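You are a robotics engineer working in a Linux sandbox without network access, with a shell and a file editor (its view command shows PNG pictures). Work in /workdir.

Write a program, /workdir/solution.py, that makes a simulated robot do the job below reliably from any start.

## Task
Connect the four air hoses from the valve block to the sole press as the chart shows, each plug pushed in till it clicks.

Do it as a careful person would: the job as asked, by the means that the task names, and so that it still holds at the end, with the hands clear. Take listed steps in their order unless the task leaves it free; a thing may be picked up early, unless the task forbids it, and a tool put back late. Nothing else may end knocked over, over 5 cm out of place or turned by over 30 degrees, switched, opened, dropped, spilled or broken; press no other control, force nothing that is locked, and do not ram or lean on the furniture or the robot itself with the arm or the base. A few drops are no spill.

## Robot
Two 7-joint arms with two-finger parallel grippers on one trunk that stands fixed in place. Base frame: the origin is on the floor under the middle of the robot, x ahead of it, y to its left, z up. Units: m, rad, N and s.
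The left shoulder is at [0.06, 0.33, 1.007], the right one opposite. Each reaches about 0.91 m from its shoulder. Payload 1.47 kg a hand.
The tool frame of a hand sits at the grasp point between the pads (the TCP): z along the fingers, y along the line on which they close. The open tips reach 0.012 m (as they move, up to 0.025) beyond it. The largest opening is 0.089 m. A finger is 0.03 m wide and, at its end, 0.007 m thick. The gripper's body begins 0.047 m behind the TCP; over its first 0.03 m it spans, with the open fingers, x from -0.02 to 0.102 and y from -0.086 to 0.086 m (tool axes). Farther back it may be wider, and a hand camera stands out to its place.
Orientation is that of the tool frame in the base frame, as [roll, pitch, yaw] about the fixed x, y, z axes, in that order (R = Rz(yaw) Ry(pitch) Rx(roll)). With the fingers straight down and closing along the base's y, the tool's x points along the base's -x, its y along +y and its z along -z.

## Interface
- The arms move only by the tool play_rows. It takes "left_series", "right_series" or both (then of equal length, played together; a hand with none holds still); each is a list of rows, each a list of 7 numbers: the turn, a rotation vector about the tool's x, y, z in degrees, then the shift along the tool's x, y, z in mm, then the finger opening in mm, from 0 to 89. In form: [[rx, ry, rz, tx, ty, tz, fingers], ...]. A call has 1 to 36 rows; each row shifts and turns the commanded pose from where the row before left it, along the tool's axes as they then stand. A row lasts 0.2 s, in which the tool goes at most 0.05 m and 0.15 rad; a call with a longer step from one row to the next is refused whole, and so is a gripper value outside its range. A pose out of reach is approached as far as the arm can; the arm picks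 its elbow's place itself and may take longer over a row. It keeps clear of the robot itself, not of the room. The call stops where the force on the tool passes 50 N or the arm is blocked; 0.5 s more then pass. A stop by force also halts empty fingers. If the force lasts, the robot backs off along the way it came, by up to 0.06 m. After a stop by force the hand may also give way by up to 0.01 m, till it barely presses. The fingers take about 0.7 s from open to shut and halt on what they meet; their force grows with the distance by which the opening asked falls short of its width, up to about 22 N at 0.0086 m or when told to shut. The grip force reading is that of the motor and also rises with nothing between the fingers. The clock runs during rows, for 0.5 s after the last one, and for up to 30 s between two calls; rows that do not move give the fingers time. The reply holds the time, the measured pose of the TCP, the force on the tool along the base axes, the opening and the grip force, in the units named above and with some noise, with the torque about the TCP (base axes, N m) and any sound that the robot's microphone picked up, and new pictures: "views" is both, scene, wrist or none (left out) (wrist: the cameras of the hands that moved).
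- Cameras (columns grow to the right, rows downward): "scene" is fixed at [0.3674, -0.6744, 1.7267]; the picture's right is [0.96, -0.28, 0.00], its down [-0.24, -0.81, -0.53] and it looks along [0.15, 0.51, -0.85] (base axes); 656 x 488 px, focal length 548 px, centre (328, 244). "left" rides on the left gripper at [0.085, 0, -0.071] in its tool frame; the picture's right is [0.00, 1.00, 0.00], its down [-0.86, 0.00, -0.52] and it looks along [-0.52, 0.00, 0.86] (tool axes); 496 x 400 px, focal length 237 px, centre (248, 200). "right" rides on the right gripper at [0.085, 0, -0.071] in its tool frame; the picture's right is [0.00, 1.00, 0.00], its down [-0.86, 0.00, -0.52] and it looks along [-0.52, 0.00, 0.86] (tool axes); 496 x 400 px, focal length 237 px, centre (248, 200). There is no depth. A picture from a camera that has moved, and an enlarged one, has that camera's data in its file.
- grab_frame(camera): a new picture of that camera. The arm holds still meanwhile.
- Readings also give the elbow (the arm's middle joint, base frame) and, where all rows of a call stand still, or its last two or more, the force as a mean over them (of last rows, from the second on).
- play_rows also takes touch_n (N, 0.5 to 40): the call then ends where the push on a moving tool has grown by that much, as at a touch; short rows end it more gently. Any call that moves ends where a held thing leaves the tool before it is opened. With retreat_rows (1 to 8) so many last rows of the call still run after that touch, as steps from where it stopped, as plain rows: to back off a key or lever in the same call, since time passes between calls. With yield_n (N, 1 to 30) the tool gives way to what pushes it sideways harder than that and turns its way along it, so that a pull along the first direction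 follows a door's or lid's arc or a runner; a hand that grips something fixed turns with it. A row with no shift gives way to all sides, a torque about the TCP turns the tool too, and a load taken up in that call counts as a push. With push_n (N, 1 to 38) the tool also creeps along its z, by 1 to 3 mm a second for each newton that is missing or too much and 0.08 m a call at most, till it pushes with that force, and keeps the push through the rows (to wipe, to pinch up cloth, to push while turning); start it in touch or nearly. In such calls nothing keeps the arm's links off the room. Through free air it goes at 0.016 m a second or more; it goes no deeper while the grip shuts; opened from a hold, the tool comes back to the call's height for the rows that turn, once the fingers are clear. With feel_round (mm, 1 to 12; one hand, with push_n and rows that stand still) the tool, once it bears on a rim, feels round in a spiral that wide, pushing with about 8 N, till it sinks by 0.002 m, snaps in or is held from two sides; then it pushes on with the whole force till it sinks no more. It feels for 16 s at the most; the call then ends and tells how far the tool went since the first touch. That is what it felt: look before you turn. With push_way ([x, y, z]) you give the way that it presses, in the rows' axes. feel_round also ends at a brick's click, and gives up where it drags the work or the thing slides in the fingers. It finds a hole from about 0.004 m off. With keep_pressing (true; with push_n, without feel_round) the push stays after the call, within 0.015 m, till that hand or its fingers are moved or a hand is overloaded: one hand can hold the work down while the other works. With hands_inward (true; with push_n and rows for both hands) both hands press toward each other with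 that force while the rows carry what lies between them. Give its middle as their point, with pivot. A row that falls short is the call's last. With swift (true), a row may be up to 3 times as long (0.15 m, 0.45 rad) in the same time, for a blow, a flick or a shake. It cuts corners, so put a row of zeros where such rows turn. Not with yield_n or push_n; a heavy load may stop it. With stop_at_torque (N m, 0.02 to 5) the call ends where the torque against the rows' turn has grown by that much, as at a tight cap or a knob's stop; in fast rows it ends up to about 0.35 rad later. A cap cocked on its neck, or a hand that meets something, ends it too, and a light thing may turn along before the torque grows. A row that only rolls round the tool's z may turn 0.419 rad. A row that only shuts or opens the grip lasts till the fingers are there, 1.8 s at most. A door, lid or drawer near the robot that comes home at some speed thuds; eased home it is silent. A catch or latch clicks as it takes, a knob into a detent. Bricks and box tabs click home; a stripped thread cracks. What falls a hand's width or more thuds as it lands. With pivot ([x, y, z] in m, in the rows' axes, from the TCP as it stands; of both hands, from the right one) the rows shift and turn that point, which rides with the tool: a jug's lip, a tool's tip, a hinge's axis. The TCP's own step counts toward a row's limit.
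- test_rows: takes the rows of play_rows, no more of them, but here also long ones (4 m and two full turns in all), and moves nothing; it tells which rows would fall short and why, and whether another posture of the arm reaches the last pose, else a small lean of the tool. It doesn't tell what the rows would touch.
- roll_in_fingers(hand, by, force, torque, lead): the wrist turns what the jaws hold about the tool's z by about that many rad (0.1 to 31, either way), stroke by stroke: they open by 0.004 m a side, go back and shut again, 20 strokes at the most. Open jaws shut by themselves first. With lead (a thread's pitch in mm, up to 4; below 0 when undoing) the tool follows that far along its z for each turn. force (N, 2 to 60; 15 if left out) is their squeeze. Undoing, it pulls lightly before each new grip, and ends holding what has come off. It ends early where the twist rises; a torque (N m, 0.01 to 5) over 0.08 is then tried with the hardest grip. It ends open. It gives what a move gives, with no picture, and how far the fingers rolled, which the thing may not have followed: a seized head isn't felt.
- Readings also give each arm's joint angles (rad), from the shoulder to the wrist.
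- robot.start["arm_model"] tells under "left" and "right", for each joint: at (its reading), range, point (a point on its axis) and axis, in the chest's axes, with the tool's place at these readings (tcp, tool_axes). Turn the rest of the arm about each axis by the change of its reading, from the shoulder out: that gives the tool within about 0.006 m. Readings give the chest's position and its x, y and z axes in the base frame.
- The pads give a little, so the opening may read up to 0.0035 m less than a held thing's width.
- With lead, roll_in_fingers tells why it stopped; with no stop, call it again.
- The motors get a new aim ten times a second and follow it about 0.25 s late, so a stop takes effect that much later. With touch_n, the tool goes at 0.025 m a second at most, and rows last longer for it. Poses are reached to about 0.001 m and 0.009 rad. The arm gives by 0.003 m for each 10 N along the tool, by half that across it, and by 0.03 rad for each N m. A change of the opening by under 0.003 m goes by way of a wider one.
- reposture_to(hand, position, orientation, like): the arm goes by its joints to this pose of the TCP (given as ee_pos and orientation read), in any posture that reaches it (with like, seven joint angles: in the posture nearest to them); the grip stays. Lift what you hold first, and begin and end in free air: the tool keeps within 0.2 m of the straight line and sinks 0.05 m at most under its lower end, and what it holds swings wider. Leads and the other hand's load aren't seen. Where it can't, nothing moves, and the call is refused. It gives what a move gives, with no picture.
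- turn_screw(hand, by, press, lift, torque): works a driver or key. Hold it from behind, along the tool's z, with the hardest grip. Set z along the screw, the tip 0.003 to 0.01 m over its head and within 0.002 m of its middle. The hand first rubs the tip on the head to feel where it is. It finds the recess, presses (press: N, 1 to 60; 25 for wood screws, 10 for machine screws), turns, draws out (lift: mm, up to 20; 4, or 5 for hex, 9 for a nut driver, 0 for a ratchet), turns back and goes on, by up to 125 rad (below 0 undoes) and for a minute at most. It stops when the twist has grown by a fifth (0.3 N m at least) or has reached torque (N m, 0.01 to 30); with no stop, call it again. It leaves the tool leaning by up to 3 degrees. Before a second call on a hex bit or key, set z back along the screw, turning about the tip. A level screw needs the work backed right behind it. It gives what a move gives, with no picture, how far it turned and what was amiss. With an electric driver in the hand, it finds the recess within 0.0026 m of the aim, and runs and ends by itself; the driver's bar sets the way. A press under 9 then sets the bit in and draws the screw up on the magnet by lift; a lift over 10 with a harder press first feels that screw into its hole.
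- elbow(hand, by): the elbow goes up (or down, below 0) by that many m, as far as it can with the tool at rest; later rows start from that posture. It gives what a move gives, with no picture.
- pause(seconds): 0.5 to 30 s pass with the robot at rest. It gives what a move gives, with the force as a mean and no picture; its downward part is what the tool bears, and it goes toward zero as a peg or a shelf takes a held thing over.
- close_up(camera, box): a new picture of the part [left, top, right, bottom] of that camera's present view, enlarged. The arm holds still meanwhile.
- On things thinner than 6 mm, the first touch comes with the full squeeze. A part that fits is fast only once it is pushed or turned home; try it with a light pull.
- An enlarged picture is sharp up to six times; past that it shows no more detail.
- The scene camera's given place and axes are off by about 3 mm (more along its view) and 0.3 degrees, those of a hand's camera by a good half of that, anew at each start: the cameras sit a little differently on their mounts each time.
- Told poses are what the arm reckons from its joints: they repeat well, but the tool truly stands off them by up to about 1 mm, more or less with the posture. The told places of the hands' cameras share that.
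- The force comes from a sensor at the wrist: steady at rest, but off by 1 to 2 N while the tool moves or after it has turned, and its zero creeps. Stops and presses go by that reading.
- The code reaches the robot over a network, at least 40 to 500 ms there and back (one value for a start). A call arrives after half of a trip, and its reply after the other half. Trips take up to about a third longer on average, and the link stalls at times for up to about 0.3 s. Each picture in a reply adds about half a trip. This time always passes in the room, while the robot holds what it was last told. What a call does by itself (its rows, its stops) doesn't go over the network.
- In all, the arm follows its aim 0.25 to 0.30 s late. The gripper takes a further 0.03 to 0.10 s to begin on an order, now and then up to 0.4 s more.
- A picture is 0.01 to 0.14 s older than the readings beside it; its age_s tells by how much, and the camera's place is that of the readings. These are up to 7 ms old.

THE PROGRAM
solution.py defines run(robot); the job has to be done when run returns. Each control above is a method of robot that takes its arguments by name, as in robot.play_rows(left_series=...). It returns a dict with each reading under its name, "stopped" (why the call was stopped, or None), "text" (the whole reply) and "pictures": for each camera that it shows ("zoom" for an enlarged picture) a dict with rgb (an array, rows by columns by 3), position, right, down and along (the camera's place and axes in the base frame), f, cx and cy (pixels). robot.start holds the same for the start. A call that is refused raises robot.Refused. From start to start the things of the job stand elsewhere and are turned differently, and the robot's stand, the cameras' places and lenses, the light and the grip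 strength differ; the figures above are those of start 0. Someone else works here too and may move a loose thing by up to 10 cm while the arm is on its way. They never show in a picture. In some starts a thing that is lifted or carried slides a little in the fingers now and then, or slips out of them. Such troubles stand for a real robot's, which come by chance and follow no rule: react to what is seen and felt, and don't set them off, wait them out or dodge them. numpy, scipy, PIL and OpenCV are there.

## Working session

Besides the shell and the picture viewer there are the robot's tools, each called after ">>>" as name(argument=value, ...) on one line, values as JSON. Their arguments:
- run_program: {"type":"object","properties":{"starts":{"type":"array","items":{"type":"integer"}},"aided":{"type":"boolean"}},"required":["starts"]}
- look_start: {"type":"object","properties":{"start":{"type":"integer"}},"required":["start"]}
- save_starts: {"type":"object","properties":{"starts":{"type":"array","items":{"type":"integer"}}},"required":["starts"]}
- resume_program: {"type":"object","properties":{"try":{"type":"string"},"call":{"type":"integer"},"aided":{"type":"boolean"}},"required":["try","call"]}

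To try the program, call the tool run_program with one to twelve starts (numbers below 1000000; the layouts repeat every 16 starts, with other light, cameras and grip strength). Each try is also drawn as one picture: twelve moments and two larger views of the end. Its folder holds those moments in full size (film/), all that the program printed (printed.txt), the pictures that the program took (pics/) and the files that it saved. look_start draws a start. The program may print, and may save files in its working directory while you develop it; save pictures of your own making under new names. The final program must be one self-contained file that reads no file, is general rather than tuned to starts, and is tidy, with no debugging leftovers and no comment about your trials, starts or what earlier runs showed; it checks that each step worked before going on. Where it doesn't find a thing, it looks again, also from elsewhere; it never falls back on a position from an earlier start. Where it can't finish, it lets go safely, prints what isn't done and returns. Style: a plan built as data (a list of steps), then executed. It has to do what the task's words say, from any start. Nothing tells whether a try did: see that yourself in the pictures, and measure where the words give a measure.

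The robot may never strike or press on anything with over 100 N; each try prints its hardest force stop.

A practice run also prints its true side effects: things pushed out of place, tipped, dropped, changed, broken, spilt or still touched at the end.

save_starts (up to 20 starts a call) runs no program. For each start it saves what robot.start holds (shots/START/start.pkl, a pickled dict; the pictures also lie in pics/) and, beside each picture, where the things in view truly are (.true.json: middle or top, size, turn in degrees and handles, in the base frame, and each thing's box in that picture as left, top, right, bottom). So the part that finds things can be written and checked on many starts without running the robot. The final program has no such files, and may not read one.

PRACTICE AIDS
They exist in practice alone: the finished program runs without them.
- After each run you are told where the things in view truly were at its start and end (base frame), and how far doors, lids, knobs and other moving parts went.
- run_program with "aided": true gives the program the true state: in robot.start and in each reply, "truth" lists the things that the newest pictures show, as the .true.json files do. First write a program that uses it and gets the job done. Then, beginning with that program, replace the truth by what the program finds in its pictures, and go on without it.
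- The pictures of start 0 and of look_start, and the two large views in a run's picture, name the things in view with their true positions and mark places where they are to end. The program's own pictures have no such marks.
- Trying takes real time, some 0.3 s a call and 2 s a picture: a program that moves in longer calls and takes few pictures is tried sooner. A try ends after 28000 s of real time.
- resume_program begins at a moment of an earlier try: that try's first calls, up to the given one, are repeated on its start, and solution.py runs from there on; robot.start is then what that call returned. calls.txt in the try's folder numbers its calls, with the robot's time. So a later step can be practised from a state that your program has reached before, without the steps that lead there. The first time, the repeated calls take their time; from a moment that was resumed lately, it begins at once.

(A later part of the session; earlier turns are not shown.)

>>> resume_program(try="041_start65", call=372)

```text
start 65: the program ran to its end; ended at 727 s after 36 calls; force stops 0; side effects: none; picture: runs/049_start65/film.png
truly, at the start (base frame, m): green air hose middle [0.45, -0.089, 0.743]; green hose plug middle [0.449, 0.178, 0.747], turned -3.0 degrees; green hose plug middle [0.454, -0.357, 0.747], turned 2.0 degrees; red air hose middle [0.55, 0.031, 0.743]; red hose plug middle [0.551, 0.229, 0.747], turned -143.0 degrees; red hose plug middle [0.55, -0.167, 0.747], turned -121.0 degrees; blue air hose middle [0.471, -0.182, 0.743]; blue hose plug middle [0.488, 0.115, 0.747], turned 167.0 degrees; blue hose plug middle [0.454, -0.48, 0.747], turned 168.0 degrees; yellow air hose middle [0.511, -0.204, 0.743]; yellow hose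 plug middle [0.51, 0.003, 0.747], turned -137.0 degrees; yellow hose plug middle [0.511, -0.412, 0.747], turned -150.0 degrees
truly, at the end (base frame, m): green air hose middle [0.731, -0.021, 0.878]; green hose plug middle [0.655, 0.189, 0.81], turned 92.0 degrees; green hose plug middle [0.799, -0.239, 0.827], turned -158.0 degrees; red air hose middle [0.718, 0.054, 0.88]; red hose plug middle [0.654, 0.14, 0.81], turned -47.0 degrees; red hose plug middle [0.71, -0.067, 0.826], turned -87.0 degrees; blue air hose middle [0.645, -0.156, 0.842]; blue hose plug middle [0.654, 0.089, 0.81], turned 36.0 degrees; blue hose plug middle [0.713, -0.382, 0.827], turned -126.0 degrees; yellow air hose middle [0.653, -0.095, 0.905]; yellow hose plug middle [0.654, 0.039, 0.814], turned -32.0 degrees; yellow hose plug middle [0.621, -0.239, 0.828], turned -130.0 degrees
port 1 3 left
port 2 4 left
port 3 5 left
port 4 6 left
port 1 9 left
port 2 10 left
port 3 11 left
port 4 12 left
port 1 15 left
port 2 16 left
port 3 17 left
port 4 18 left
port INNER 23 right
port OUTER 24 right
port HEEL 25 right
port TOE 26 right
port INNER 29 right
port OUTER 30 right
port HEEL 31 right
port TOE 32 right
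calls 33 clock 726.3 real 38
```

```bash
cd /workdir; ls dev runs | head -120; wc -l dev/p*.py
```

```text
dev:
brief.sh
build.sh
check.sh
e1.py
e2.py
e9.py
ed.py
geo.py
hook.py
layouts.py
mkres.py
mont.py
multi.py
p1_geo.py
p2_vision.py
p3_arm.py
p4_cell.py
p5_job.py
res.py
s0.py
show.py
state.py
story.sh
t_arch.py
t_case.py
t_draw.py
t_fing.py
t_first.py
t_fit.py
t_held.py
t_insp.py
t_insp2.py
t_occ.py
t_plan.py
t_shift.py
t_sock.py
t_two.py
t_vis.py
v017
v025
v032
v039
v041
x1.py
x2.py
x3.py
x_lib.py

runs:
002_start0
003_start0
004_start0
005_start0
006_start0
007_start0
008_start0
009_start0
010_start0
012_start0
013_start0
014_start0
015_start0
015_start1
015_start2
015_start3
015_start4
015_start5
016_start10
016_start2
016_start3
016_start4
016_start6
016_start7
016_start8
016_start9
017_start11
017_start12
017_start13
017_start14
017_start15
017_start22
017_start25
017_start26
018_start13
019_start13
020_start13
021_start26
022_start26
023_start26
024_start26
025_start16
025_start17
025_start18
025_start19
025_start20
025_start21
025_start23
025_start24
026_start27
026_start28
026_start29
026_start30
026_start31
026_start38
026_start41
026_start42
028_start42
029_start42
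030_start42
031_start42
032_start32
032_start33
032_start34
032_start35
032_start36
032_start37
032_start39
032_start45
032_start46
  150 dev/p1_geo.py
  479 dev/p2_vision.py
  180 dev/p3_arm.py
  288 dev/p4_cell.py
  568 dev/p5_job.py
 1665 total
```

```bash
cd /workdir; cat dev/p5_job.py
```

```text
# ---------------------------------------------------------------- the job

Step = namedtuple("Step", "colour port mate")      # mate: the port for the hose's other end

Plug = namedtuple("Plug", "place axes room")       # room: up to the nearest other hose

TRIES = (9, 15, 21, 27)                             # for each step, by the end of each round
LIGHT_TOUCH, SNAG, RIM_PUSH, HOME_PUSH, HARDEST_PUSH = 3.0, 6.0, 6.5, 12.5, 21.0
TUGS = (7.0, 9.0, 12.0)                             # on a hose that is caught
ON_RIM = 0.0075                                     # a wider gap under a plug's collar: the pin isn't in
NUDGES = [(0, 0), (0.0025, 0), (-0.0025, 0), (0, 0.002), (0, -0.002), (0.005, 0), (-0.005, 0)]
ENTRIES = (-0.03, 0.05, -0.04, 0.04)                # from the socket toward the hand


class Job:
    """What the robot knows of the job, and the actions that its steps are made of."""

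    def __init__(self, robot):
        self.robot = robot
        self.arms = [Arm(robot, name) for name in HANDS]
        self.bench = None
        self.last_seen = {colour: [] for colour in COLOURS}
        self.tried = {colour: [] for colour in COLOURS}      # (action, how the plug lay)

    # Getting about.

    def nearest_arms(self, point):
        return sorted(self.arms, key=lambda arm: length(arm.shoulder - point))

    def travel(self, arm, postures):
        """Take the first of the postures that the arm can get to without sweeping over the bench."""
        for joints in postures:
            if self.bench is None or self.bench.arm_gap(arm, np.linspace(arm.joints, joints, 15)[1:]) > 0.03:
                if arm.reposture(joints):
                    return True
        return False

    def is_low(self, arm):
        return self.bench is not None and arm.pose.place[2] < self.bench.level + STAGING - 0.03

    def rise(self, arm, *poses):
        """Go through the poses and on upward; tells whether the hand got clear of the hoses."""
        reach = poses[-1].place - arm.shoulder
        high = shifted(poses[-1], max(0, self.bench.level + STAGING + 0.02 - poses[-1].place[2]) * UP
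                       - max(0, length(reach) - 0.55) / 2 * toward(heading(reach)))
        try:
            return not arm.move(*poses, arm.drawn_in(high), touch=SNAG)
        except Setback:
            return not self.is_low(arm)

    def unhook(self, arm, pull):
        """Give way to a hose that hangs on a finger and let it drop; tells whether the hand got clear."""
        slack = shifted(arm.aim, 0.05 * toward(heading(pull)))
        if self.bench.leeway(slack, WIDE_OPEN) < 0.005 or arm.move(slack, touch=SNAG):
            return False
        arm.grip(WIDE_OPEN)
        return self.rise(arm, slack)

    def withdraw(self, arm):
        """Open the fingers and rise from among the hoses, by another way if one holds the hand."""
        if arm.opening < GRIP_OPENING:
            arm.grip(GRIP_OPENING)
        start, (_, aside, ahead), opening, free = arm.aim, arm.aim.axes.T, arm.opening, arm.force
        flat, inward = ahead * (1, 1, 0), toward(heading(arm.shoulder - start.place))
        ways = [(-ahead, then) for then in (-ahead, UP + flat, -3 * flat, UP + aside, UP - aside)]
        for count, (first, then) in enumerate(ways + [(UP, UP + inward), (UP, UP + aside), (UP, UP - aside)]):
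            with contextlib.suppress(Setback):
                if count:
                    arm.opening = opening
                    arm.move(shifted(start, 0.03 * first), touch=SNAG)
                if (self.rise(arm, shifted(start, 0.03 * first), shifted(start, 0.03 * (first + then)))
                        or count % 2 and self.unhook(arm, arm.force - free)):
                    return
        raise Setback(f"the {arm.name} hand is caught")

    def park(self, *arms):
        """Put the hands aside, where their cameras overlook the bench."""
        for arm in arms:
            if self.is_low(arm):
                self.withdraw(arm)
            if arm.opening < WIDE_OPEN:
                arm.grip(WIDE_OPEN)
            out = np.sign(arm.shoulder[1])
            rest = looking(np.array([0.38, out * 0.47, 1.24]), np.array([0.43, out * 0.28, BENCH_GUESS]))
            if length(arm.pose.place - rest.place) > 0.02 and not self.travel(arm, arm.postures(rest)):
                arm.move(Pose((arm.aim.place + rest.place) / 2, arm.aim.axes))
                if not self.travel(arm, arm.postures(rest)):
                    raise Setback(f"the {arm.name} hand finds no way aside")

    def look_from(self, eye, target, span):
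        """A picture of target, clear of the fingers, or None if no camera gets to eye."""
        for arm, other in itertools.permutations(self.nearest_arms(target)):
            postures = arm.postures(looking(eye, target, 0.2))
            if postures:
                self.park(other)
                if self.travel(arm, postures):
                    return arm.look(target, span)
        return None

    # Looking the job over.

    def survey(self):
        """Measure the fixtures and return the chart's rows."""
        self.park(*self.arms)
        views = []
        for arm in self.arms:
            self.calibrate(arm)
            views += [arm.look(), View(arm.first_shot, arm.gains)]
        scene = self.robot.start["pictures"]["scene"]
        views.append(View(scene, grey_gains(scene["rgb"])))
        valves, press = self.find_fixture(VALVE_BLOCK, views), self.find_fixture(SOLE_PRESS, views)
        self.bench = Bench(valves, press)
        middle = (valves.place + press.place) / 2
        for aside, span in ((0.07, 0.8), (0.18, 0.7), (-0.05, 0.7), (0.35, 0.9), (-0.25, 0.9)):
            view = self.look_from(middle + (-0.13, aside, 0.42), middle + (0.3, aside, 0.13), span)
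            rows = view and read_chart(view)
            if rows:
                return rows
        raise Setback("the chart can't be read")

    def calibrate(self, arm):
        """Find how the hand's camera sits, holding the open fingers over the light bench top."""
        views = []
        for x, y in ((0.56, 0.4), (0.62, 0.25), (0.5, 0.12), (0.66, 0.45)):
            eye = np.array([x, y * np.sign(arm.shoulder[1]), 1.18])
            if self.travel(arm, arm.postures(looking(eye, eye + (0.06, 0, -0.44)))):
                views.append(arm.look())
                offset = mount_offset(views)
                if offset is not None:
                    arm.offset = offset
                    break
        self.park(arm)

    def find_fixture(self, fixture, views):
        more = (self.look_from(np.array([0.5, y, 1.2]), np.array([0.65, y, BENCH_GUESS]), 0.8)
                for y in (0.1, -0.2, 0.35, -0.45))
        for view in itertools.chain(views, filter(None, more)):
            rough = spot_fixture(view, fixture, BENCH_GUESS)
            close = rough and self.look_from(rough.place + (-0.09, 0, 0.41), rough.place + 0.06 * UP, 0.47)
            exact = close and measure_fixture(close, fixture, spot_fixture(close, fixture, BENCH_GUESS) or rough)
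            if exact:
                return exact
        raise Setback(f"the {fixture['name']} isn't to be seen")

    def loose_plugs(self, view, colour, level):
        """The plugs of this colour in a view, without the sockets and what is seated in them."""
        posts = np.array([port + rise * UP for name, port in self.bench.ports.items() for rise in (-0.01, 0, 0.02)
                          if (self.bench.plugged.get(name) == colour if rise > 0 else colour == "yellow")])
        return [self.with_room(view, colour, plug) for plug in spot_plugs(view, colour, level)
                if length(plug.place - self.bench.ports["HEEL"]) < 0.75
                and np.all(length(np.cross(posts.reshape(-1, 3) - view.eye, unit(plug.place - view.eye))) > 0.011)]

    def loose_ends(self, colour):
        return 2 - list(self.bench.plugged.values()).count(colour)

    def lying_beside(self, colour):
        return [other for other in COLOURS if other != colour and self.loose_ends(other)]

    def with_room(self, view, colour, plug):
        return Plug(plug.place, plug.axes, room_beside(view, plug, self.lying_beside(colour)))

    def bench_views(self, near, closely):
        """Pictures of the bench from the parked hands; closely, from over each part of it too."""
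        front, back = ([placed(self.bench.strip, (x, y, 0)) for y in (0, 0.35, -0.35)] for x in (0, 0.24))
        for spot in near + front + back:
            self.park(*self.arms)
            yield self.nearest_arms(spot)[0].look(spot, 0.5)
        for spot in front + back if closely else ():
            yield self.look_from(spot + (-0.1, 0, 0.44), spot, 0.5)

    def find_plugs(self, colour, closely=False):
        """The loose plugs of one hose; closely, each is confirmed and measured from nearby."""
        wanted, found, tried = self.loose_ends(colour), [], []
        for view in filter(None, self.bench_views([plug.place for plug in self.last_seen[colour]], closely)):
            for plug in self.loose_plugs(view, colour, self.bench.level + FLAT):
                if view.shows(plug.place, 25) and is_new(plug, tried + found) and len(found) < wanted:
                    tried.append(plug)
                    if closely or self.bench.gap(plug.place) < 0.005:
                        plug = self.examine(colour, plug, view.eye)
                    if plug and is_new(plug, found):
                        found.append(plug)
            if len(found) == wanted:
                break
        self.park(*self.arms)
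        self.last_seen[colour] = found
        return found

    def examine(self, colour, rough, eye):
        """The exact pose of a plug that was spotted from eye and may lie higher than it seemed."""
        spot = rough.place + 0.03 * unit(eye - rough.place)
        for over in ((-0.05, 0, 0.33), (-0.18, 0.03, 0.31), (0.04, -0.04, 0.34)):
            view = self.look_from(spot + over, spot, 0.17)
            plug = view and self.measure_plug(view, colour, rough, (0, 0.04, 0.08, -0.04))
            if plug:
                return plug
        return None

    def measure_plug(self, view, colour, guess, rises=(0, 0.02, -0.02)):
        """Spotting takes a plug to lie flat and in full view, so guess itself is a start for the fit too."""
        sightings = (self.loose_plugs(view, colour, guess.place[2] + rise) for rise in rises)
        spotted = (rough for plugs in sightings
                   for rough in sorted(plugs, key=lambda plug: length(plug.place - guess.place))[:2])
        tilted = abs(guess.axes[2, 2]) > 0.15
        for rough in itertools.chain([guess], spotted) if tilted else itertools.chain(spotted, [guess]):
            plug = fit_plug(view, colour, rough)
            if plug:
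                return self.with_room(view, colour, plug)
        return None

    def inspect(self):
        """Strike those ports off the record over which the background shows in place of a plug."""
        body = np.array([[(0, y, z) for z in np.linspace(0.013, 0.025, 12)] for y in (-0.004, 0, 0.004)])
        for fixture, pose in self.bench.fixtures:
            doubtful = {name: [] for name in fixture["ports"] if name in self.bench.plugged}
            for eye in ((-0.27, 0, 0.37), (-0.31, 0.1, 0.35), (-0.25, -0.1, 0.39)):
                view = doubtful and self.look_from(pose.place + eye, pose.place + 0.08 * UP, 0.45)
                for name, bare in list(doubtful.items()) if view else ():
                    coloured = view.cover(COLOURS + ("brass",), 3)
                    bare.append(1 - view.read(coloured, self.bench.ports[name] + body).mean())
                    if view.read(view.mask(self.bench.plugged[name]), self.bench.ports[name] + body).mean() > 0.8:
                        del doubtful[name]
            for name, bare in doubtful.items():
                if bare and np.mean(bare) > 0.2:
                    del self.bench.plugged[name]

    # The plan.

    def plan(self, rows):
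        """Two steps for each hose, from the press outward, so that no hand reaches over a hose to a valve."""
        rows = sorted(rows, key=lambda row: length(self.bench.ports[row[0]] - self.bench.ports["HEEL"]))
        return [step for valve, colour, cylinder in rows
                for step in (Step(colour, valve, cylinder), Step(colour, cylinder, valve))]

    def ends_for(self, step, plugs):
        """The plug for this step, if it is among these, and the place of the hose's other end."""
        lead = self.bench.ports[step.port] - self.bench.ports[step.mate]
        if len(plugs) == 2:
            tail, head = sorted(plugs, key=lambda plug: plug.place @ lead)
            return head, tail.place
        if plugs and step.mate not in self.bench.plugged and plugs[0].axes[:, 2] @ lead < 0:
            return None, plugs[0].place
        return plugs[0] if plugs else None, self.bench.ports[step.mate]

    def precedence(self, step):
        """Of a hose's two ends, one that may have to be towed out goes first, while the other is loose.
        Else that one does which disturbs the other less: a drawn tail follows the hose, but one that
        the springy hose pushes may leave the bench."""
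        plugs = self.last_seen[step.colour]
        head, tail = self.ends_for(step, plugs)
        if len(plugs) < 2:
            return 1 if head else 0
        slack = length(head.place - tail) - ARCH_LOSS - length(self.bench.ports[step.port] - tail)
        room = max(0, placed(inverse(self.bench.strip), tail)[0] + 0.1)
        return 10 * max(0, 0.4 * slack - room) + max(0.3 * slack, -slack) - 0.5 * self.bench.needs_tow(head)

    # Taking a plug and laying it down.

    def approach(self, colour, plug, route, shifts):
        """Bring the open fingers over a plug, looking at it on the way; returns it as it lies now."""
        arm, room = route.arm, 1
        for near, span, leeway in ((False, 0.22, 0.05), (True, 0.11, 0.015)):
            arm.opening = GRIP_OPENING if near else 2 * GRIP_OPENING
            grasp = self.grasp(colour, plug, route.lean, shifts)
            way = [shifted(grasp, rise * UP) for rise in (LIFT, 0.03)] if near else [lookout_for(arm, grasp)]
            arm.move(*way, still=1)
            before, plug = plug, self.measure_plug(arm.look(plug.place, span), colour, plug)
            if not plug or not lies_alike(plug, before, leeway):
                raise Setback(f"the {colour} plug doesn't lie as it was seen")
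            room = min(room, plug.room)
        return plug._replace(room=room)

    def grasp(self, colour, plug, lean, shifts):
        """The grasp for a plug that the hand is on its way to; from here on the fingers feel their way."""
        grasp = self.bench.free_grasp(plug, lean, shifts, least=-0.002)
        if grasp is None:
            raise Setback(f"there is no room for the hand at the {colour} plug")
        return grasp

    def pinch(self, arm, grasp, deeper):
        """Lower the fingers to a grasp, or so much deeper as nothing is in their way, and shut them."""
< truncated lines 283-305 >
...:
        """Bring a held plug through the poses; where a hose holds the hand back, go back and over it."""
        for tug in TUGS:
            caught = arm.move(*poses, step=0.03, swing=0.12, still=1, touch=tug)
            if not arm.holding:
                raise Setback(f"the {colour} plug slipped out of the fingers")
            if not caught:
                return
            rest = poses[max(0, nearest(poses, arm.aim) - 4):]
            rises = np.minimum(0.05, 0.02 * np.arange(len(rest)))[::-1]
            poses = rest[:1] + [shifted(pose, rise * UP) for pose, rise in zip(rest, rises)]
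        raise Setback(f"the {colour} hose is caught")

    def lay_down(self, arm, poses):
        """Follow the rest of the poses and set down what the hand holds. An empty hand is turned
        fingers down, so that no hose stays lying on it."""
        arm.move(*poses[nearest(poses, arm.aim):], step=0.03, swing=0.12, touch=SNAG)
        if arm.empty:
            arm.move(Pose(arm.aim.place, axes_from(-UP, arm.aim.axes[:, 0])), still=2, touch=SNAG)
        else:
            arm.move(shifted(arm.aim, -(LIFT + 0.002) * UP), step=0.003, touch=LIGHT_TOUCH)

    def set_out(self, routes):
        """The first of the routes to whose beginning its arm gets, or None."""
        return next((route for route in routes if self.travel(route.arm, [route.joints])), None)

    def clutter(self, colour):
        """Points not to lay a plug on: the other hoses on the bench, and where it has lain awkwardly."""
        points = [np.reshape([plug.place for _, plug in self.tried[colour]], (-1, 3))]
        for view in itertools.islice(self.bench_views([], False), 3 * bool(self.lying_beside(colour))):
            points += [view.on_level(np.argwhere(view.mask(other))[:, ::-1], self.bench.level + HOSE_RADIUS)
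                       for other in self.lying_beside(colour)]
        return np.concatenate(points)

    def lay_aside(self, step, plug, tail, shifts=BODY_SHIFTS):
        """Move a plug that is hemmed in to the free strip; tells whether a hand could get at it."""
        lead = self.bench.ports[step.port] - self.bench.ports[step.mate]
        rests = self.bench.rests(plug, tail, lead, self.clutter(step.colour))
        route = self.set_out(self.bench.removals(self.arms, plug, rests, shifts))
        if route:
            plug = self.approach(step.colour, plug, route, shifts)
            deeper = 0.004
            if plug.room < FINGER_ROOM and shifts is BODY_SHIFTS:      # stay above the hose beside it
                deeper = np.clip(plug.place[2] - GRIP_DEPTH - self.bench.level - 1.7 * HOSE_RADIUS, -0.0025, deeper)
            self.pinch(route.arm, self.grasp(step.colour, plug, route.lean, shifts), deeper)
            self.lay_down(route.arm, route.poses)
        return route is not None

    def lift_by_neck(self, step, plug, tail):
        return self.lay_aside(step, plug, tail, NECK_SHIFTS)

    def tow(self, step, plug, tail):
        """Draw a plug away from the fixtures by the hose's other end; tells whether that was loose for it."""
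        stuck = plug.place if plug else self.bench.ports[step.port]
        other = next((other for other in self.last_seen[step.colour] if other is not plug), None)
        return (other is not None and (plug is None or self.bench.needs_tow(plug))
                and self.lay_aside(Step(step.colour, step.mate, step.port), other, stuck))

    def rake(self, step, plug, tail):
        """Drag a plug away from what it lies against; tells whether a hand could get at it."""
        route = self.set_out(self.bench.strokes(self.nearest_arms(plug.place), plug))
        if route:
            arm, first, last = route.arm, route.poses[0], route.poses[-1]
            arm.opening = 0
            arm.move(shifted(first, LOOKOUT * UP))
            if arm.move(shifted(first, 0.015 * UP), touch=SNAG):
                raise Setback(f"something lies over the {step.colour} plug")
            arm.move(shifted(first, -0.008 * UP), step=0.0015, touch=LIGHT_TOUCH)
            arm.move(shifted(arm.aim, last.place - first.place), step=0.0015, touch=2 * SNAG, push_n=SNAG)
            arm.aim = arm.pose
            arm.move(shifted(arm.aim, 0.02 * UP))
        return route is not None

    def draw_out(self, step, plug, tail):
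        """Draw a hose to the free strip by a part near its end; tells whether a hand could get at one."""
        bench = self.bench
        lead = bench.ports[step.port] - bench.ports[step.mate]
        middle = np.r_[bench.strip.place[0] + 0.12, tail[1] + 0.5 * lead[1], bench.level + 0.03]
        eyes = (-0.21, 0, 0.42), (-0.08, 0.09, 0.45), (-0.08, -0.09, 0.45)
        views = [self.look_from(middle + eye, middle, 0.7) for eye in eyes]
        self.park(*self.arms)
        hoses = [trace_hose(views, colour, bench.level) if all(views) else np.zeros((0, 3)) for colour in COLOURS]
        hoses = [points[bench.gap(points) > 0.002] for points in hoses]
        own, others = hoses.pop(COLOURS.index(step.colour)), np.concatenate(hoses)
        handles = []
        for run, handle in hose_handles(own, tail):
            over = others[others[:, 2] > handle.place[2] - 0.015]
            room = length((over - handle.place)[:, :2]).min(initial=0.028)
            repeats = sum(lies_alike(handle, lay, 0.03) for _, lay in self.tried[step.colour])
            handles.append((0.15 * repeats - run - 8 * room, handle))
        for _, handle in best_first(handles)[:8]:
            rests = bench.rests(handle, tail, 0.15 * unit(lead), others)
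            route = self.set_out(bench.removals(self.arms, handle, rests, SIDE_SHIFTS))
            if route:
                self.tried[step.colour].append((self.draw_out, handle))
                grasp, route.arm.opening = self.grasp(step.colour, handle, route.lean, SIDE_SHIFTS), GRIP_OPENING
                route.arm.move(shifted(grasp, 0.02 * UP), touch=SNAG)
                self.pinch(route.arm, grasp, 0.006)
                self.lay_down(route.arm, route.poses)
                return True
        return False

    # Plugging it in.

    def line_up(self, arm, step, held, side, entry):
        """Bring the pin just over the socket, going down so far beside it as entry says.

        Returns the socket's place and the plug's pose in the hand.
        """
        port, views = Pose(self.bench.ports[step.port], np.eye(3)), []
        socket = port.place
        for gap, span in ((HOVER - PIN_LENGTH, 0.15), (0.007, 0.105)):
            if not self.bench.can_seat(seat_for(port.place, held, side), held):
                raise Setback(f"the {step.colour} plug sits badly in the fingers")
            poses = [seat_for(socket + (gap + PIN_LENGTH) * UP, held, side)]
            beside = shifted(poses[0], entry * toward(side))
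            if views and entry and self.bench.can_seat(shifted(beside, -0.005 * UP), held):
                poses = [shifted(poses[0], 0.09 * UP), shifted(beside, 0.09 * UP), beside] + poses
            self.carry(arm, step.colour, poses)
            views.append(arm.look(socket + (gap / 2 + 0.012) * UP, span))
            held = self.measure_held(arm, step.colour, held, views[-1])
            seen, support = fit_shape(views, "brass", socket_outline, port, (0.0006,) * 3 + (1e-4,) * 3,
                                      (0.003, 0.002, 0.0012, 0.0007))
            if support > 0.35 and length(seen.place - port.place) < 0.005:
                socket = seen.place
        return socket, held

    def push(self, arm, seat):
        """Push the plug down to its stop, giving way to side forces; tells whether it clicked."""
        arm.move(arm.aim, still=2)
        free, inward = arm.force, toward(heading(arm.shoulder - seat.place))
        by = -(0.005 if arm.pose.place[2] - seat.place[2] > PIN_LENGTH else 0.003) * UP
        for _ in range(20):
            arm.move(shifted(arm.aim, by), step=0.003, still=2)
            load, short = arm.force - free, arm.pose.place[2] - seat.place[2]
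            most, feed = (RIM_PUSH, 0.0015) if short > ON_RIM else (HARDEST_PUSH, 0.0022)
            if not arm.holding or short < -0.002 or load[2] > (HOME_PUSH if "snap" in arm.heard else most):
                break
            by = np.r_[np.clip(0.00035 * load[:2], -0.001, 0.001), -feed] + 0.27 * feed * inward * (load[2] > 1.5)
        for _ in range(5):
            load = arm.force - free
            if length(load) > 2.5:
                by = load * (0.0003, 0.0003, 0.0007) - 0.0002 * load[2] * inward
                arm.move(shifted(arm.aim, by), step=0.004, still=2)
        return "snap" in arm.heard

    def push_home(self, arm, colour, socket, held, side):
        """Push a lined-up plug in, with a new grip where it stops half way; tells how it ended."""
        for regrips in range(3):
            if self.push(arm, seat_for(socket, held, side)):
                return "home"
            before, held = held, self.measure_held(arm, colour, held, arm.look(socket + 0.015 * UP, 0.1))
            plug = compose(arm.pose, held)
            gap = placed(plug, COLLAR * UP) - socket
            if gap[2] > ON_RIM or length(gap[:2]) > 0.004 or plug.axes[2, 2] > -0.97:
                return "missed"
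            if regrips == 2 or regrips and length(held.place - before.place) < 0.002:
                return "jammed"
            arm.grip(GRIP_OPENING)
            socket, held = socket + gap * (1, 1, 0), held_at(np.arccos(held.axes[2, 2]), DEEP_GRIP)
            arm.settle(seat_for(socket + gap[2] * UP, held, side))
            arm.grip(0)

    def insert(self, arm, step, held, side):
        """After a miss the aim is nudged. A jam is taken for a hose under the plug's collar, so the
        plug then comes in from the side."""
        misses, entries = 0, itertools.cycle(ENTRIES)
        for count in range(len(NUDGES)):
            socket, held = self.line_up(arm, step, held, side, next(entries) if count > min(misses, 2) else 0)
            socket = socket + turn(side * UP) @ np.r_[NUDGES[misses], 0]
            arm.settle(seat_for(socket + (PIN_LENGTH + 0.002) * UP, held, side))
            outcome = self.push_home(arm, step.colour, socket, held, side)
            if outcome == "home":
                return
            misses += outcome == "missed"
            arm.move(shifted(arm.aim, 0.02 * UP), step=0.004)
        raise Setback(f"the {step.colour} plug didn't click into {step.port}")

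    def plug_in(self, step, plug, tail):
        """Take a plug to its port and push it home; tells whether a hand could get at it."""
        route = plug.room > FINGER_ROOM and self.set_out(self.bench.best_routes(self.arms, plug, step.port, tail))
        if not route:
            return False
        arm, others = route.arm, [other for other in self.last_seen[step.colour] if other is not plug]
        plug = self.approach(step.colour, plug, route, SIDE_SHIFTS)
        if plug.room < FINGER_ROOM - 0.002:
            raise Setback(f"another hose lies against the {step.colour} plug")
        lies_flat = abs(plug.axes[2, 2]) < 0.1
        self.pinch(arm, self.grasp(step.colour, plug, route.lean, SIDE_SHIFTS), 0.006 if lies_flat else 0.003)
        if not arm.holding:
            raise Setback(f"the fingers have no good hold of the {step.colour} plug")
        held = compose(inverse(arm.pose), plug)
        way_back = [shifted(arm.aim, 0.001 * UP)]
        try:
            held = self.measure_held(arm, step.colour, held, arm.look(placed(arm.pose, held.place), 0.09))
            carries = self.bench.carries(arm.aim, held, step.port, tail)
            routes = self.bench.routes(arm, [arm.joints], route.lean, carries)
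            route = next((route for route in routes if arm.reaches(route.poses)), None)
            if route is None:
                raise Setback(f"the {arm.name} hand can't bring the {step.colour} plug to {step.port}")
            way_back = route.poses[::-1]
            self.carry(arm, step.colour, route.poses)
            self.insert(arm, step, held, route.side)
        except Exception:
            self.lay_down(arm, way_back)
            raise
        self.bench.plugged[step.port], self.last_seen[step.colour] = step.colour, others
        return True

    # Carrying the plan out.

    def connect(self, step, closely):
        """Plug one end of a hose in, or else move it to where that can be done. Of the ways to do
        so, that comes first which was tried least on the plug as it lies."""
        plug, tail = self.ends_for(step, self.find_plugs(step.colour, closely))
        if not closely:
            return plug and self.plug_in(step, plug, tail)
        actions = [self.plug_in, self.tow, self.lay_aside, self.lift_by_neck, self.draw_out, self.rake]
        lay = plug or Pose(self.bench.ports[step.port], np.eye(3))
        tried = [action for action, before in self.tried[step.colour] if lies_alike(lay, before, 0.012)]
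        for action in sorted(actions if plug else [self.draw_out, self.tow], key=tried.count):
            self.tried[step.colour].append((action, lay))
            if action(step, plug, tail):
                return True
        raise Setback(f"no hand can get at the loose end of the {step.colour} hose")

    def attempt(self, action, *details):
        """Do an action and clear the hands; whatever goes wrong is reported instead of ending the job."""
        for deed in (lambda: action(*details), lambda: self.park(*self.arms)):
            try:
                deed()
            except Exception as trouble:
                print(f"Setback: {trouble}.")

    def execute(self, steps):
        """Work through the steps, going back to any whose plug has come out; returns those left undone."""
        tries = dict.fromkeys(steps, 0)
        for limit in TRIES:
            while due := [step for step in steps if step.port not in self.bench.plugged and tries[step] < limit]:
                ends = [step for step in due if step.colour == due[0].colour]
                for arm in self.arms:
                    arm.heard = ""
                if len(ends) == 2:
                    self.attempt(self.find_plugs, due[0].colour)
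                step = min(ends, key=self.precedence)
                self.attempt(self.connect, step, tries[step] > 0)
                tries[step] += 1
                if any("pop" in arm.heard for arm in self.arms):
                    self.attempt(self.inspect)
            self.attempt(self.inspect)
            if len(self.bench.plugged) == len(steps):
                break
        return [step for step in steps if step.port not in self.bench.plugged]


def run(robot):
    job = Job(robot)
    try:
        steps = job.plan(job.survey())
    except (Setback, robot.Refused) as trouble:
        print(f"No hose is connected: {trouble}.")
        return
    undone = [f"{step.colour} to {step.port}" for step in job.execute(steps)]
    print(f"Not done: {', '.join(undone)}." if undone else "All four hoses are connected.")
```

```bash
cd /workdir; sed -n 280,308p dev/p5_job.py; cat dev/p1_geo.py dev/p3_arm.py
```

```text
    def pinch(self, arm, grasp, deeper):
        """Lower the fingers to a grasp, or so much deeper as nothing is in their way, and shut them."""
        if arm.move(shifted(grasp, 0.017 * UP), touch=2 * SNAG):
            raise Setback(f"something is in the way of the {arm.name} hand")
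        arm.settle(arm.aim)
        bottom = shifted(arm.aim, -(0.017 + deeper) * UP)
        for _ in range(3):      # a hose or a plug that is touched too early may yet give way
            touched = arm.move(bottom, step=0.0015, touch=LIGHT_TOUCH)
            if not touched or arm.pose.place[2] < grasp.place[2] + 0.002 - min(0, deeper):
                break
        arm.move(shifted(arm.aim, (0.001 if touched else max(0, deeper) / 3) * UP))
        arm.grip(0)
        if deeper < 0 and arm.reading("grip_width") < FLAT + CORNER:      # only its top is between the pads
            arm.grip(GRIP_OPENING)
            arm.move(shifted(arm.aim, -0.002 * UP), step=0.001, touch=LIGHT_TOUCH)
            arm.grip(0)
        if arm.empty:
            raise Setback(f"the {arm.name} fingers shut on nothing")

    def measure_held(self, arm, colour, held, view):
        plug = fit_plug(view, colour, compose(arm.pose, in_pads(held)), held=True)
        seen = plug and compose(inverse(arm.pose), plug)
        return seen if seen and grip_depth(seen) > 0 else in_pads(held)

    def carry(self, arm, colour, poses):
        """Bring a held plug through the poses; where a hose holds the hand back, go back and over it."""
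        for tug in TUGS:
            caught = arm.move(*poses, step=0.03, swing=0.12, still=1, touch=tug)
"""Connect the four air hoses between the valve block and the sole press as the chart shows.

The plugs lie flat and the sockets point up. A hand therefore takes a plug leaning back over the
hose, swings it upright, lines the pin up with the socket by its own camera and pushes until the
latch is heard. Lengths are in metres, angles in radians and forces in newtons.
"""
import contextlib
import itertools
from collections import namedtuple

import cv2
import numpy as np
from scipy.optimize import least_squares
from scipy.sparse.csgraph import dijkstra
from scipy.spatial import KDTree
from scipy.spatial.transform import Rotation

HANDS = ("left", "right")
COLOURS = ("green", "red", "blue", "yellow")
AHEAD, LEFT, UP = np.eye(3)
BENCH_GUESS = 0.74          # a standard bench; its real height is measured

# A plug, along its own z from the middle of the coloured hexagon toward the pin.
BODY, COLLAR, TIP, BOOT = 0.0115, 0.0185, 0.0285, -0.0195
FLAT, CORNER, PIN = 0.007, 0.00808, 0.0027      # radii
HOSE_RADIUS = 0.0023
SOCKET_RADIUS, RING_RADIUS, SOCKET_HEIGHT = 0.0089, 0.004, 0.021

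# The two fixtures in their own axes (x away from the worker, z up from the bench): the top of
# each socket, and their solid parts as boxes (x from, x to, y from, y to, height). The press's
# last two boxes keep the hands away from what stands behind it.
VALVE_BLOCK = dict(
    name="valve block",
    ports={"1": (0, 0.075, 0.056), "2": (0, 0.025, 0.056),
           "3": (0, -0.025, 0.056), "4": (0, -0.075, 0.056)},
    boxes=[(-0.037, 0.019, -0.105, 0.105, 0.036), (0.019, 0.054, -0.09, 0.09, 0.033),
           (-0.02, 0.002, -0.125, 0.125, 0.006)])
SOLE_PRESS = dict(
    name="sole press",
    ports={"INNER": (0.09, 0, 0.072), "OUTER": (-0.09, 0, 0.072),
           "HEEL": (0, 0.173, 0.072), "TOE": (0.004, -0.143, 0.072)},
    boxes=[(-0.117, 0.134, -0.171, 0.2, 0.012), (-0.055, 0.055, -0.103, 0.133, 0.028),
           (0.05, 0.11, -0.019, 0.019, 0.05), (-0.11, -0.05, -0.019, 0.019, 0.05),
           (-0.019, 0.019, 0.133, 0.193, 0.05), (-0.019, 0.019, -0.162, -0.103, 0.05),
           (0.09, 0.175, -0.13, -0.083, 0.365), (0.175, 0.6, -0.2, 0.2, 0.3),
           (0.125, 0.6, 0.2, 0.8, 0.3)])

# The hand in tool axes.
FINGER_HALF, FINGER_END, FINGER_THICK = 0.015, 0.0248, 0.0075
WIDE_OPEN = 0.089
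CAMERA_PLACE = np.array([0.085, 0, -0.071])
CAMERA_AXES = np.array([[0, 1, 0], [-0.8563, 0, -0.5165], [-0.5165, 0, 0.8563]]).T
FINGER_SLANT = 0.64                                     # of an open finger's back in the picture
OPEN_TIPS_SPAN = 0.104                                  # between their outer corners
OPEN_TIPS_MIDDLE = np.array([0, 0.0184, 0.1057])        # in camera axes

Pose = namedtuple("Pose", "place axes")


class Setback(Exception):
    """A step did not work; it may be tried again."""


def best_first(choices):
    """Tuples in the order of their first item, a cost."""
    return sorted(choices, key=lambda choice: choice[0])


# ---------------------------------------------------------------- geometry

def length(v):
    return np.linalg.norm(v, axis=-1)


def unit(v):
    v = np.asarray(v, float)
    return v / np.maximum(length(v), 1e-12)[..., None]


def turn(vector):
    return cv2.Rodrigues(np.asarray(vector, float))[0]


def turn_vector(matrix):
    return cv2.Rodrigues(np.ascontiguousarray(matrix))[0][:, 0]


def heading(v):
    return np.arctan2(v[1], v[0])


def toward(angle):
    return np.array([np.cos(angle), np.sin(angle), 0.0])


def wrap(angle):
    return (angle + np.pi) % (2 * np.pi) - np.pi


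def axes_from(z, near_x):
    z = unit(z)
    x = unit(near_x - z * (near_x @ z))
    return np.column_stack([x, np.cross(z, x), z])


def compose(a, b):
    return Pose(a.place + a.axes @ b.place, a.axes @ b.axes)


def inverse(a):
    return Pose(-a.axes.T @ a.place, a.axes.T)


def shifted(a, by):
    return Pose(a.place + by, a.axes)


def placed(a, points):
    return a.place + np.asarray(points, float) @ a.axes.T


def between(a, b, part):
    return Pose(a.place + part * (b.place - a.place),
                a.axes @ turn(part * turn_vector(a.axes.T @ b.axes)))


def subdivide(start, goals, step=0.025, swing=0.1):
    """The poses from start through all goals, in steps no longer than step and swing."""
    poses = []
    for goal in goals:
        count = 1 + int(max(length(goal.place - start.place) / step,
                            length(turn_vector(start.axes.T @ goal.axes)) / swing))
        poses += [between(start, goal, (i + 1) / count) for i in range(count)]
        start = goal
    return poses


def nearest(poses, pose):
    """The index of the one among the poses that is most like this one."""
    return np.argmin([length(other.place - pose.place) + 0.1 * np.linalg.norm(other.axes - pose.axes)
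                      for other in poses])


def looking(eye, target, high=0.0):
    """The tool pose that puts the hand's camera at eye, with target so high over mid picture."""
    along = unit(target - eye)
    right = unit(np.cross(-AHEAD, along))
    axes = np.column_stack([right, np.cross(along, right), along]) @ turn(-high * AHEAD) @ CAMERA_AXES.T
    axes = axes_from(axes[:, 2], axes[:, 0])
    return Pose(eye - axes @ CAMERA_PLACE, axes)

# ---------------------------------------------------------------- the arms

MOST_ROWS = 36
WRIST, EASY_REACH = 0.25, 0.685     # the wrist lies so far behind the TCP, and at most so far from the shoulder


class Arm:
    """One arm: its kinematics, its moves and its camera."""

    def __init__(self, robot, name):
        self.robot, self.name, self.reply = robot, name, robot.start
        model = robot.start["arm_model"][name]
        chest = Pose(np.array(robot.start["chest position"]), np.array(robot.start["chest axes"]).T)
        tool_x, _, tool_z = np.array(model["tool_axes"]) @ chest.axes.T
        self.model_joints = np.array(model["at"])
        self.model_tool = Pose(placed(chest, model["tcp"]), axes_from(tool_z, tool_x))
        self.pivots = placed(chest, model["point"])
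        self.hinges = unit(np.array(model["axis"]) @ chest.axes.T)
        self.low, self.high = np.array(model["range"]).T
        self.shoulder = self.pivots[0]
        self.aim, self.opening, self.heard = self.pose, WIDE_OPEN, ""
        self.first_shot = robot.start["pictures"][name]
        self.gains, self.offset = grey_gains(self.first_shot["rgb"]), np.zeros(3)

    def reading(self, what):
        return np.array(self.reply[f"{self.name}_{what}"], float)

    @property
    def pose(self):
        return Pose(self.reading("ee_pos"), Rotation.from_euler("xyz", self.reading("orientation")).as_matrix())

    @property
    def joints(self):
        return self.reading("joint angles")

    @property
    def force(self):
        return self.reading("mean force" if f"{self.name}_mean force" in self.reply else "ft_force")

    @property
    def holding(self):
        return self.opening == 0 and self.reading("grip_width") > 2 * FLAT - 0.003

    @property
    def empty(self):
        return self.reading("grip_width") < 0.001

    # Kinematics.

    def forward(self, joints):
        """The tool's pose at these joint angles, with each joint's point and axis."""
        axes, shift = np.eye(3), np.zeros(3)
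        pivots, hinges = np.empty((7, 3)), np.empty((7, 3))
        for k, change in enumerate(joints - self.model_joints):
            pivots[k], hinges[k] = axes @ self.pivots[k] + shift, axes @ self.hinges[k]
            axes = axes @ turn(change * self.hinges[k])
            shift = pivots[k] - axes @ self.pivots[k]
        return compose(Pose(shift, axes), self.model_tool), pivots, hinges

    def solve(self, goal, joints, rounds=40):
        """The joint angles nearest to the given ones that reach goal, or None."""
        for _ in range(rounds):
            pose, pivots, hinges = self.forward(joints)
            miss = np.r_[goal.place - pose.place, 0.3 * turn_vector(goal.axes @ pose.axes.T)]
            if miss @ miss < 1e-6:
                return joints
            slopes = np.hstack([np.cross(hinges, pose.place - pivots), 0.3 * hinges])
            step = slopes @ np.linalg.solve(slopes.T @ slopes + (1e-4 + 0.1 * miss @ miss) * np.eye(6), miss)
            joints = np.clip(joints + step / max(1, np.abs(step).max() / 0.4), self.low + 0.05, self.high - 0.05)
        return None

    def strain(self, joints):
        """How awkward a posture is: joints near their ends, the elbow straight or swung out."""
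        spare = np.minimum(joints - self.low, self.high - joints)
        return (np.sum(np.maximum(0, 1 - spare / 0.4) ** 2) * 3 + max(0, 1.2 - joints[3]) ** 2 * 4
                + (np.sin(joints[1]) * np.sin(joints[2])) ** 2 + 0.05 * joints[2] ** 2)

    def follow(self, joints, poses):
        """The joint angles at each of the poses, or None where the arm can't go smoothly."""
        track = [joints]
        for pose in poses:
            track.append(self.solve(pose, track[-1], 10))
            if track[-1] is None or np.abs(track[-1] - track[-2]).max() > 0.7:
                return None
        return track[1:]

    def drawn_in(self, goal):
        """The goal, moved toward the shoulder where the arm would be stretched."""
        wrist = placed(goal, -WRIST * UP) - self.shoulder
        over = length(wrist[:2]) - np.sqrt(max(0, EASY_REACH ** 2 - wrist[2] ** 2))
        return shifted(goal, -max(0, over) * toward(heading(wrist)))

    def postures(self, goal):
        """The different postures with the elbow up that reach goal, easiest first."""
        wrist = placed(goal, -WRIST * UP) - self.shoulder
        found = []
        for forearm, bend in ((0, 1.3), (-1.6, 1.3), (1.6, 1.3), (0, -0.6)):
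            seed = np.array([heading(wrist) * self.hinges[0, 2], 0.3, 0, 1.8, forearm, bend, 0])
            tool, _, hinges = self.forward(seed)
            seed[6] = wrap(turn_vector(goal.axes @ tool.axes.T) @ hinges[6])
            for roll in (seed[6], -2.6 * np.sign(seed[6])):
                joints = self.solve(goal, np.r_[seed[:6], roll])
                if joints is not None and all(np.abs(joints - other)[4:].max() > 0.8 for other in found):
                    found.append(joints)
        return sorted(found, key=self.strain)

    # Moves.

    def rows(self, poses):
        steps = [compose(inverse(a), b) for a, b in zip([self.aim] + poses, poses)]
        rows = [np.r_[np.degrees(turn_vector(step.axes)), 1000 * step.place, 1000 * self.opening] for step in steps]
        return {f"{self.name}_series": np.array(rows).tolist()}

    def reaches(self, poses):
        some = poses[::-1][::1 + len(poses) // MOST_ROWS][::-1]
        try:
            return "fall short" not in self.robot.test_rows(**self.rows(some))["text"]
        except self.robot.Refused:
            return False

    def move(self, *goals, step=0.025, swing=0.1, still=0, touch=None, **options):
        """Go straight through the goals; with touch, tells whether a touch of that force ended it."""
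        poses = subdivide(self.aim, goals, step, swing) + [goals[-1]] * still
        if touch:
            options["touch_n"] = touch
        for first in range(0, len(poses), MOST_ROWS):
            part = poses[first:first + MOST_ROWS]
            self.reply = self.robot.play_rows(**self.rows(part), **options)
            self.aim = part[-1]
            self.heard += self.reply.get("heard") or ""
            if self.reply["stopped"] or "out of reach" in self.reply["text"]:
                self.aim = self.pose
                if touch and self.reply["stopped"]:
                    return True
                raise Setback(self.reply["stopped"] or f"the {self.name} hand fell short")
        return False

    def settle(self, goal):
        """Go to goal in free air, and make up for what the joints leave short."""
        self.move(goal, step=0.015, still=1)
        for _ in range(2):
            miss = goal.place - self.pose.place
            if length(miss) > 0.0005:
                self.move(Pose(self.aim.place + miss, goal.axes @ self.pose.axes.T @ self.aim.axes), still=1)

    def grip(self, opening):
        self.opening = opening
        self.move(self.aim, still=2)

    def reposture(self, joints):
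        """Go to this posture by the joints; tells whether the robot found a way."""
        goal = self.forward(joints)[0]
        try:
            self.reply = self.robot.reposture_to(
                hand=self.name, position=goal.place.tolist(), like=joints.tolist(),
                orientation=Rotation.from_matrix(goal.axes).as_euler("xyz").tolist())
        except self.robot.Refused:
            return False
        self.aim = self.pose
        self.heard += self.reply.get("heard") or ""
        if self.reply["stopped"]:
            raise Setback(self.reply["stopped"])
        return True

    # The camera.

    def look(self, target=None, span=None):
        """A new picture; with target, an enlarged one that is about span wide at that point."""
        if target is None:
            return View(self.robot.grab_frame(camera=self.name)["pictures"][self.name], self.gains, self.offset)
        shot = self.first_shot
        size = np.array(shot["rgb"].shape[1::-1])
        local = (placed(inverse(self.pose), target) - CAMERA_PLACE) @ CAMERA_AXES
        scale = shot["f"] / max(local[2], 0.05)
        half = size / 2 * np.clip(span * scale / size[0], 1 / 6, 1)
        middle = np.clip((shot["cx"], shot["cy"]) + scale * local[:2], half, size - half)
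        reply = self.robot.close_up(camera=self.name, box=np.r_[middle - half, middle + half].tolist())
        return View(reply["pictures"]["zoom"], self.gains, self.offset)
```

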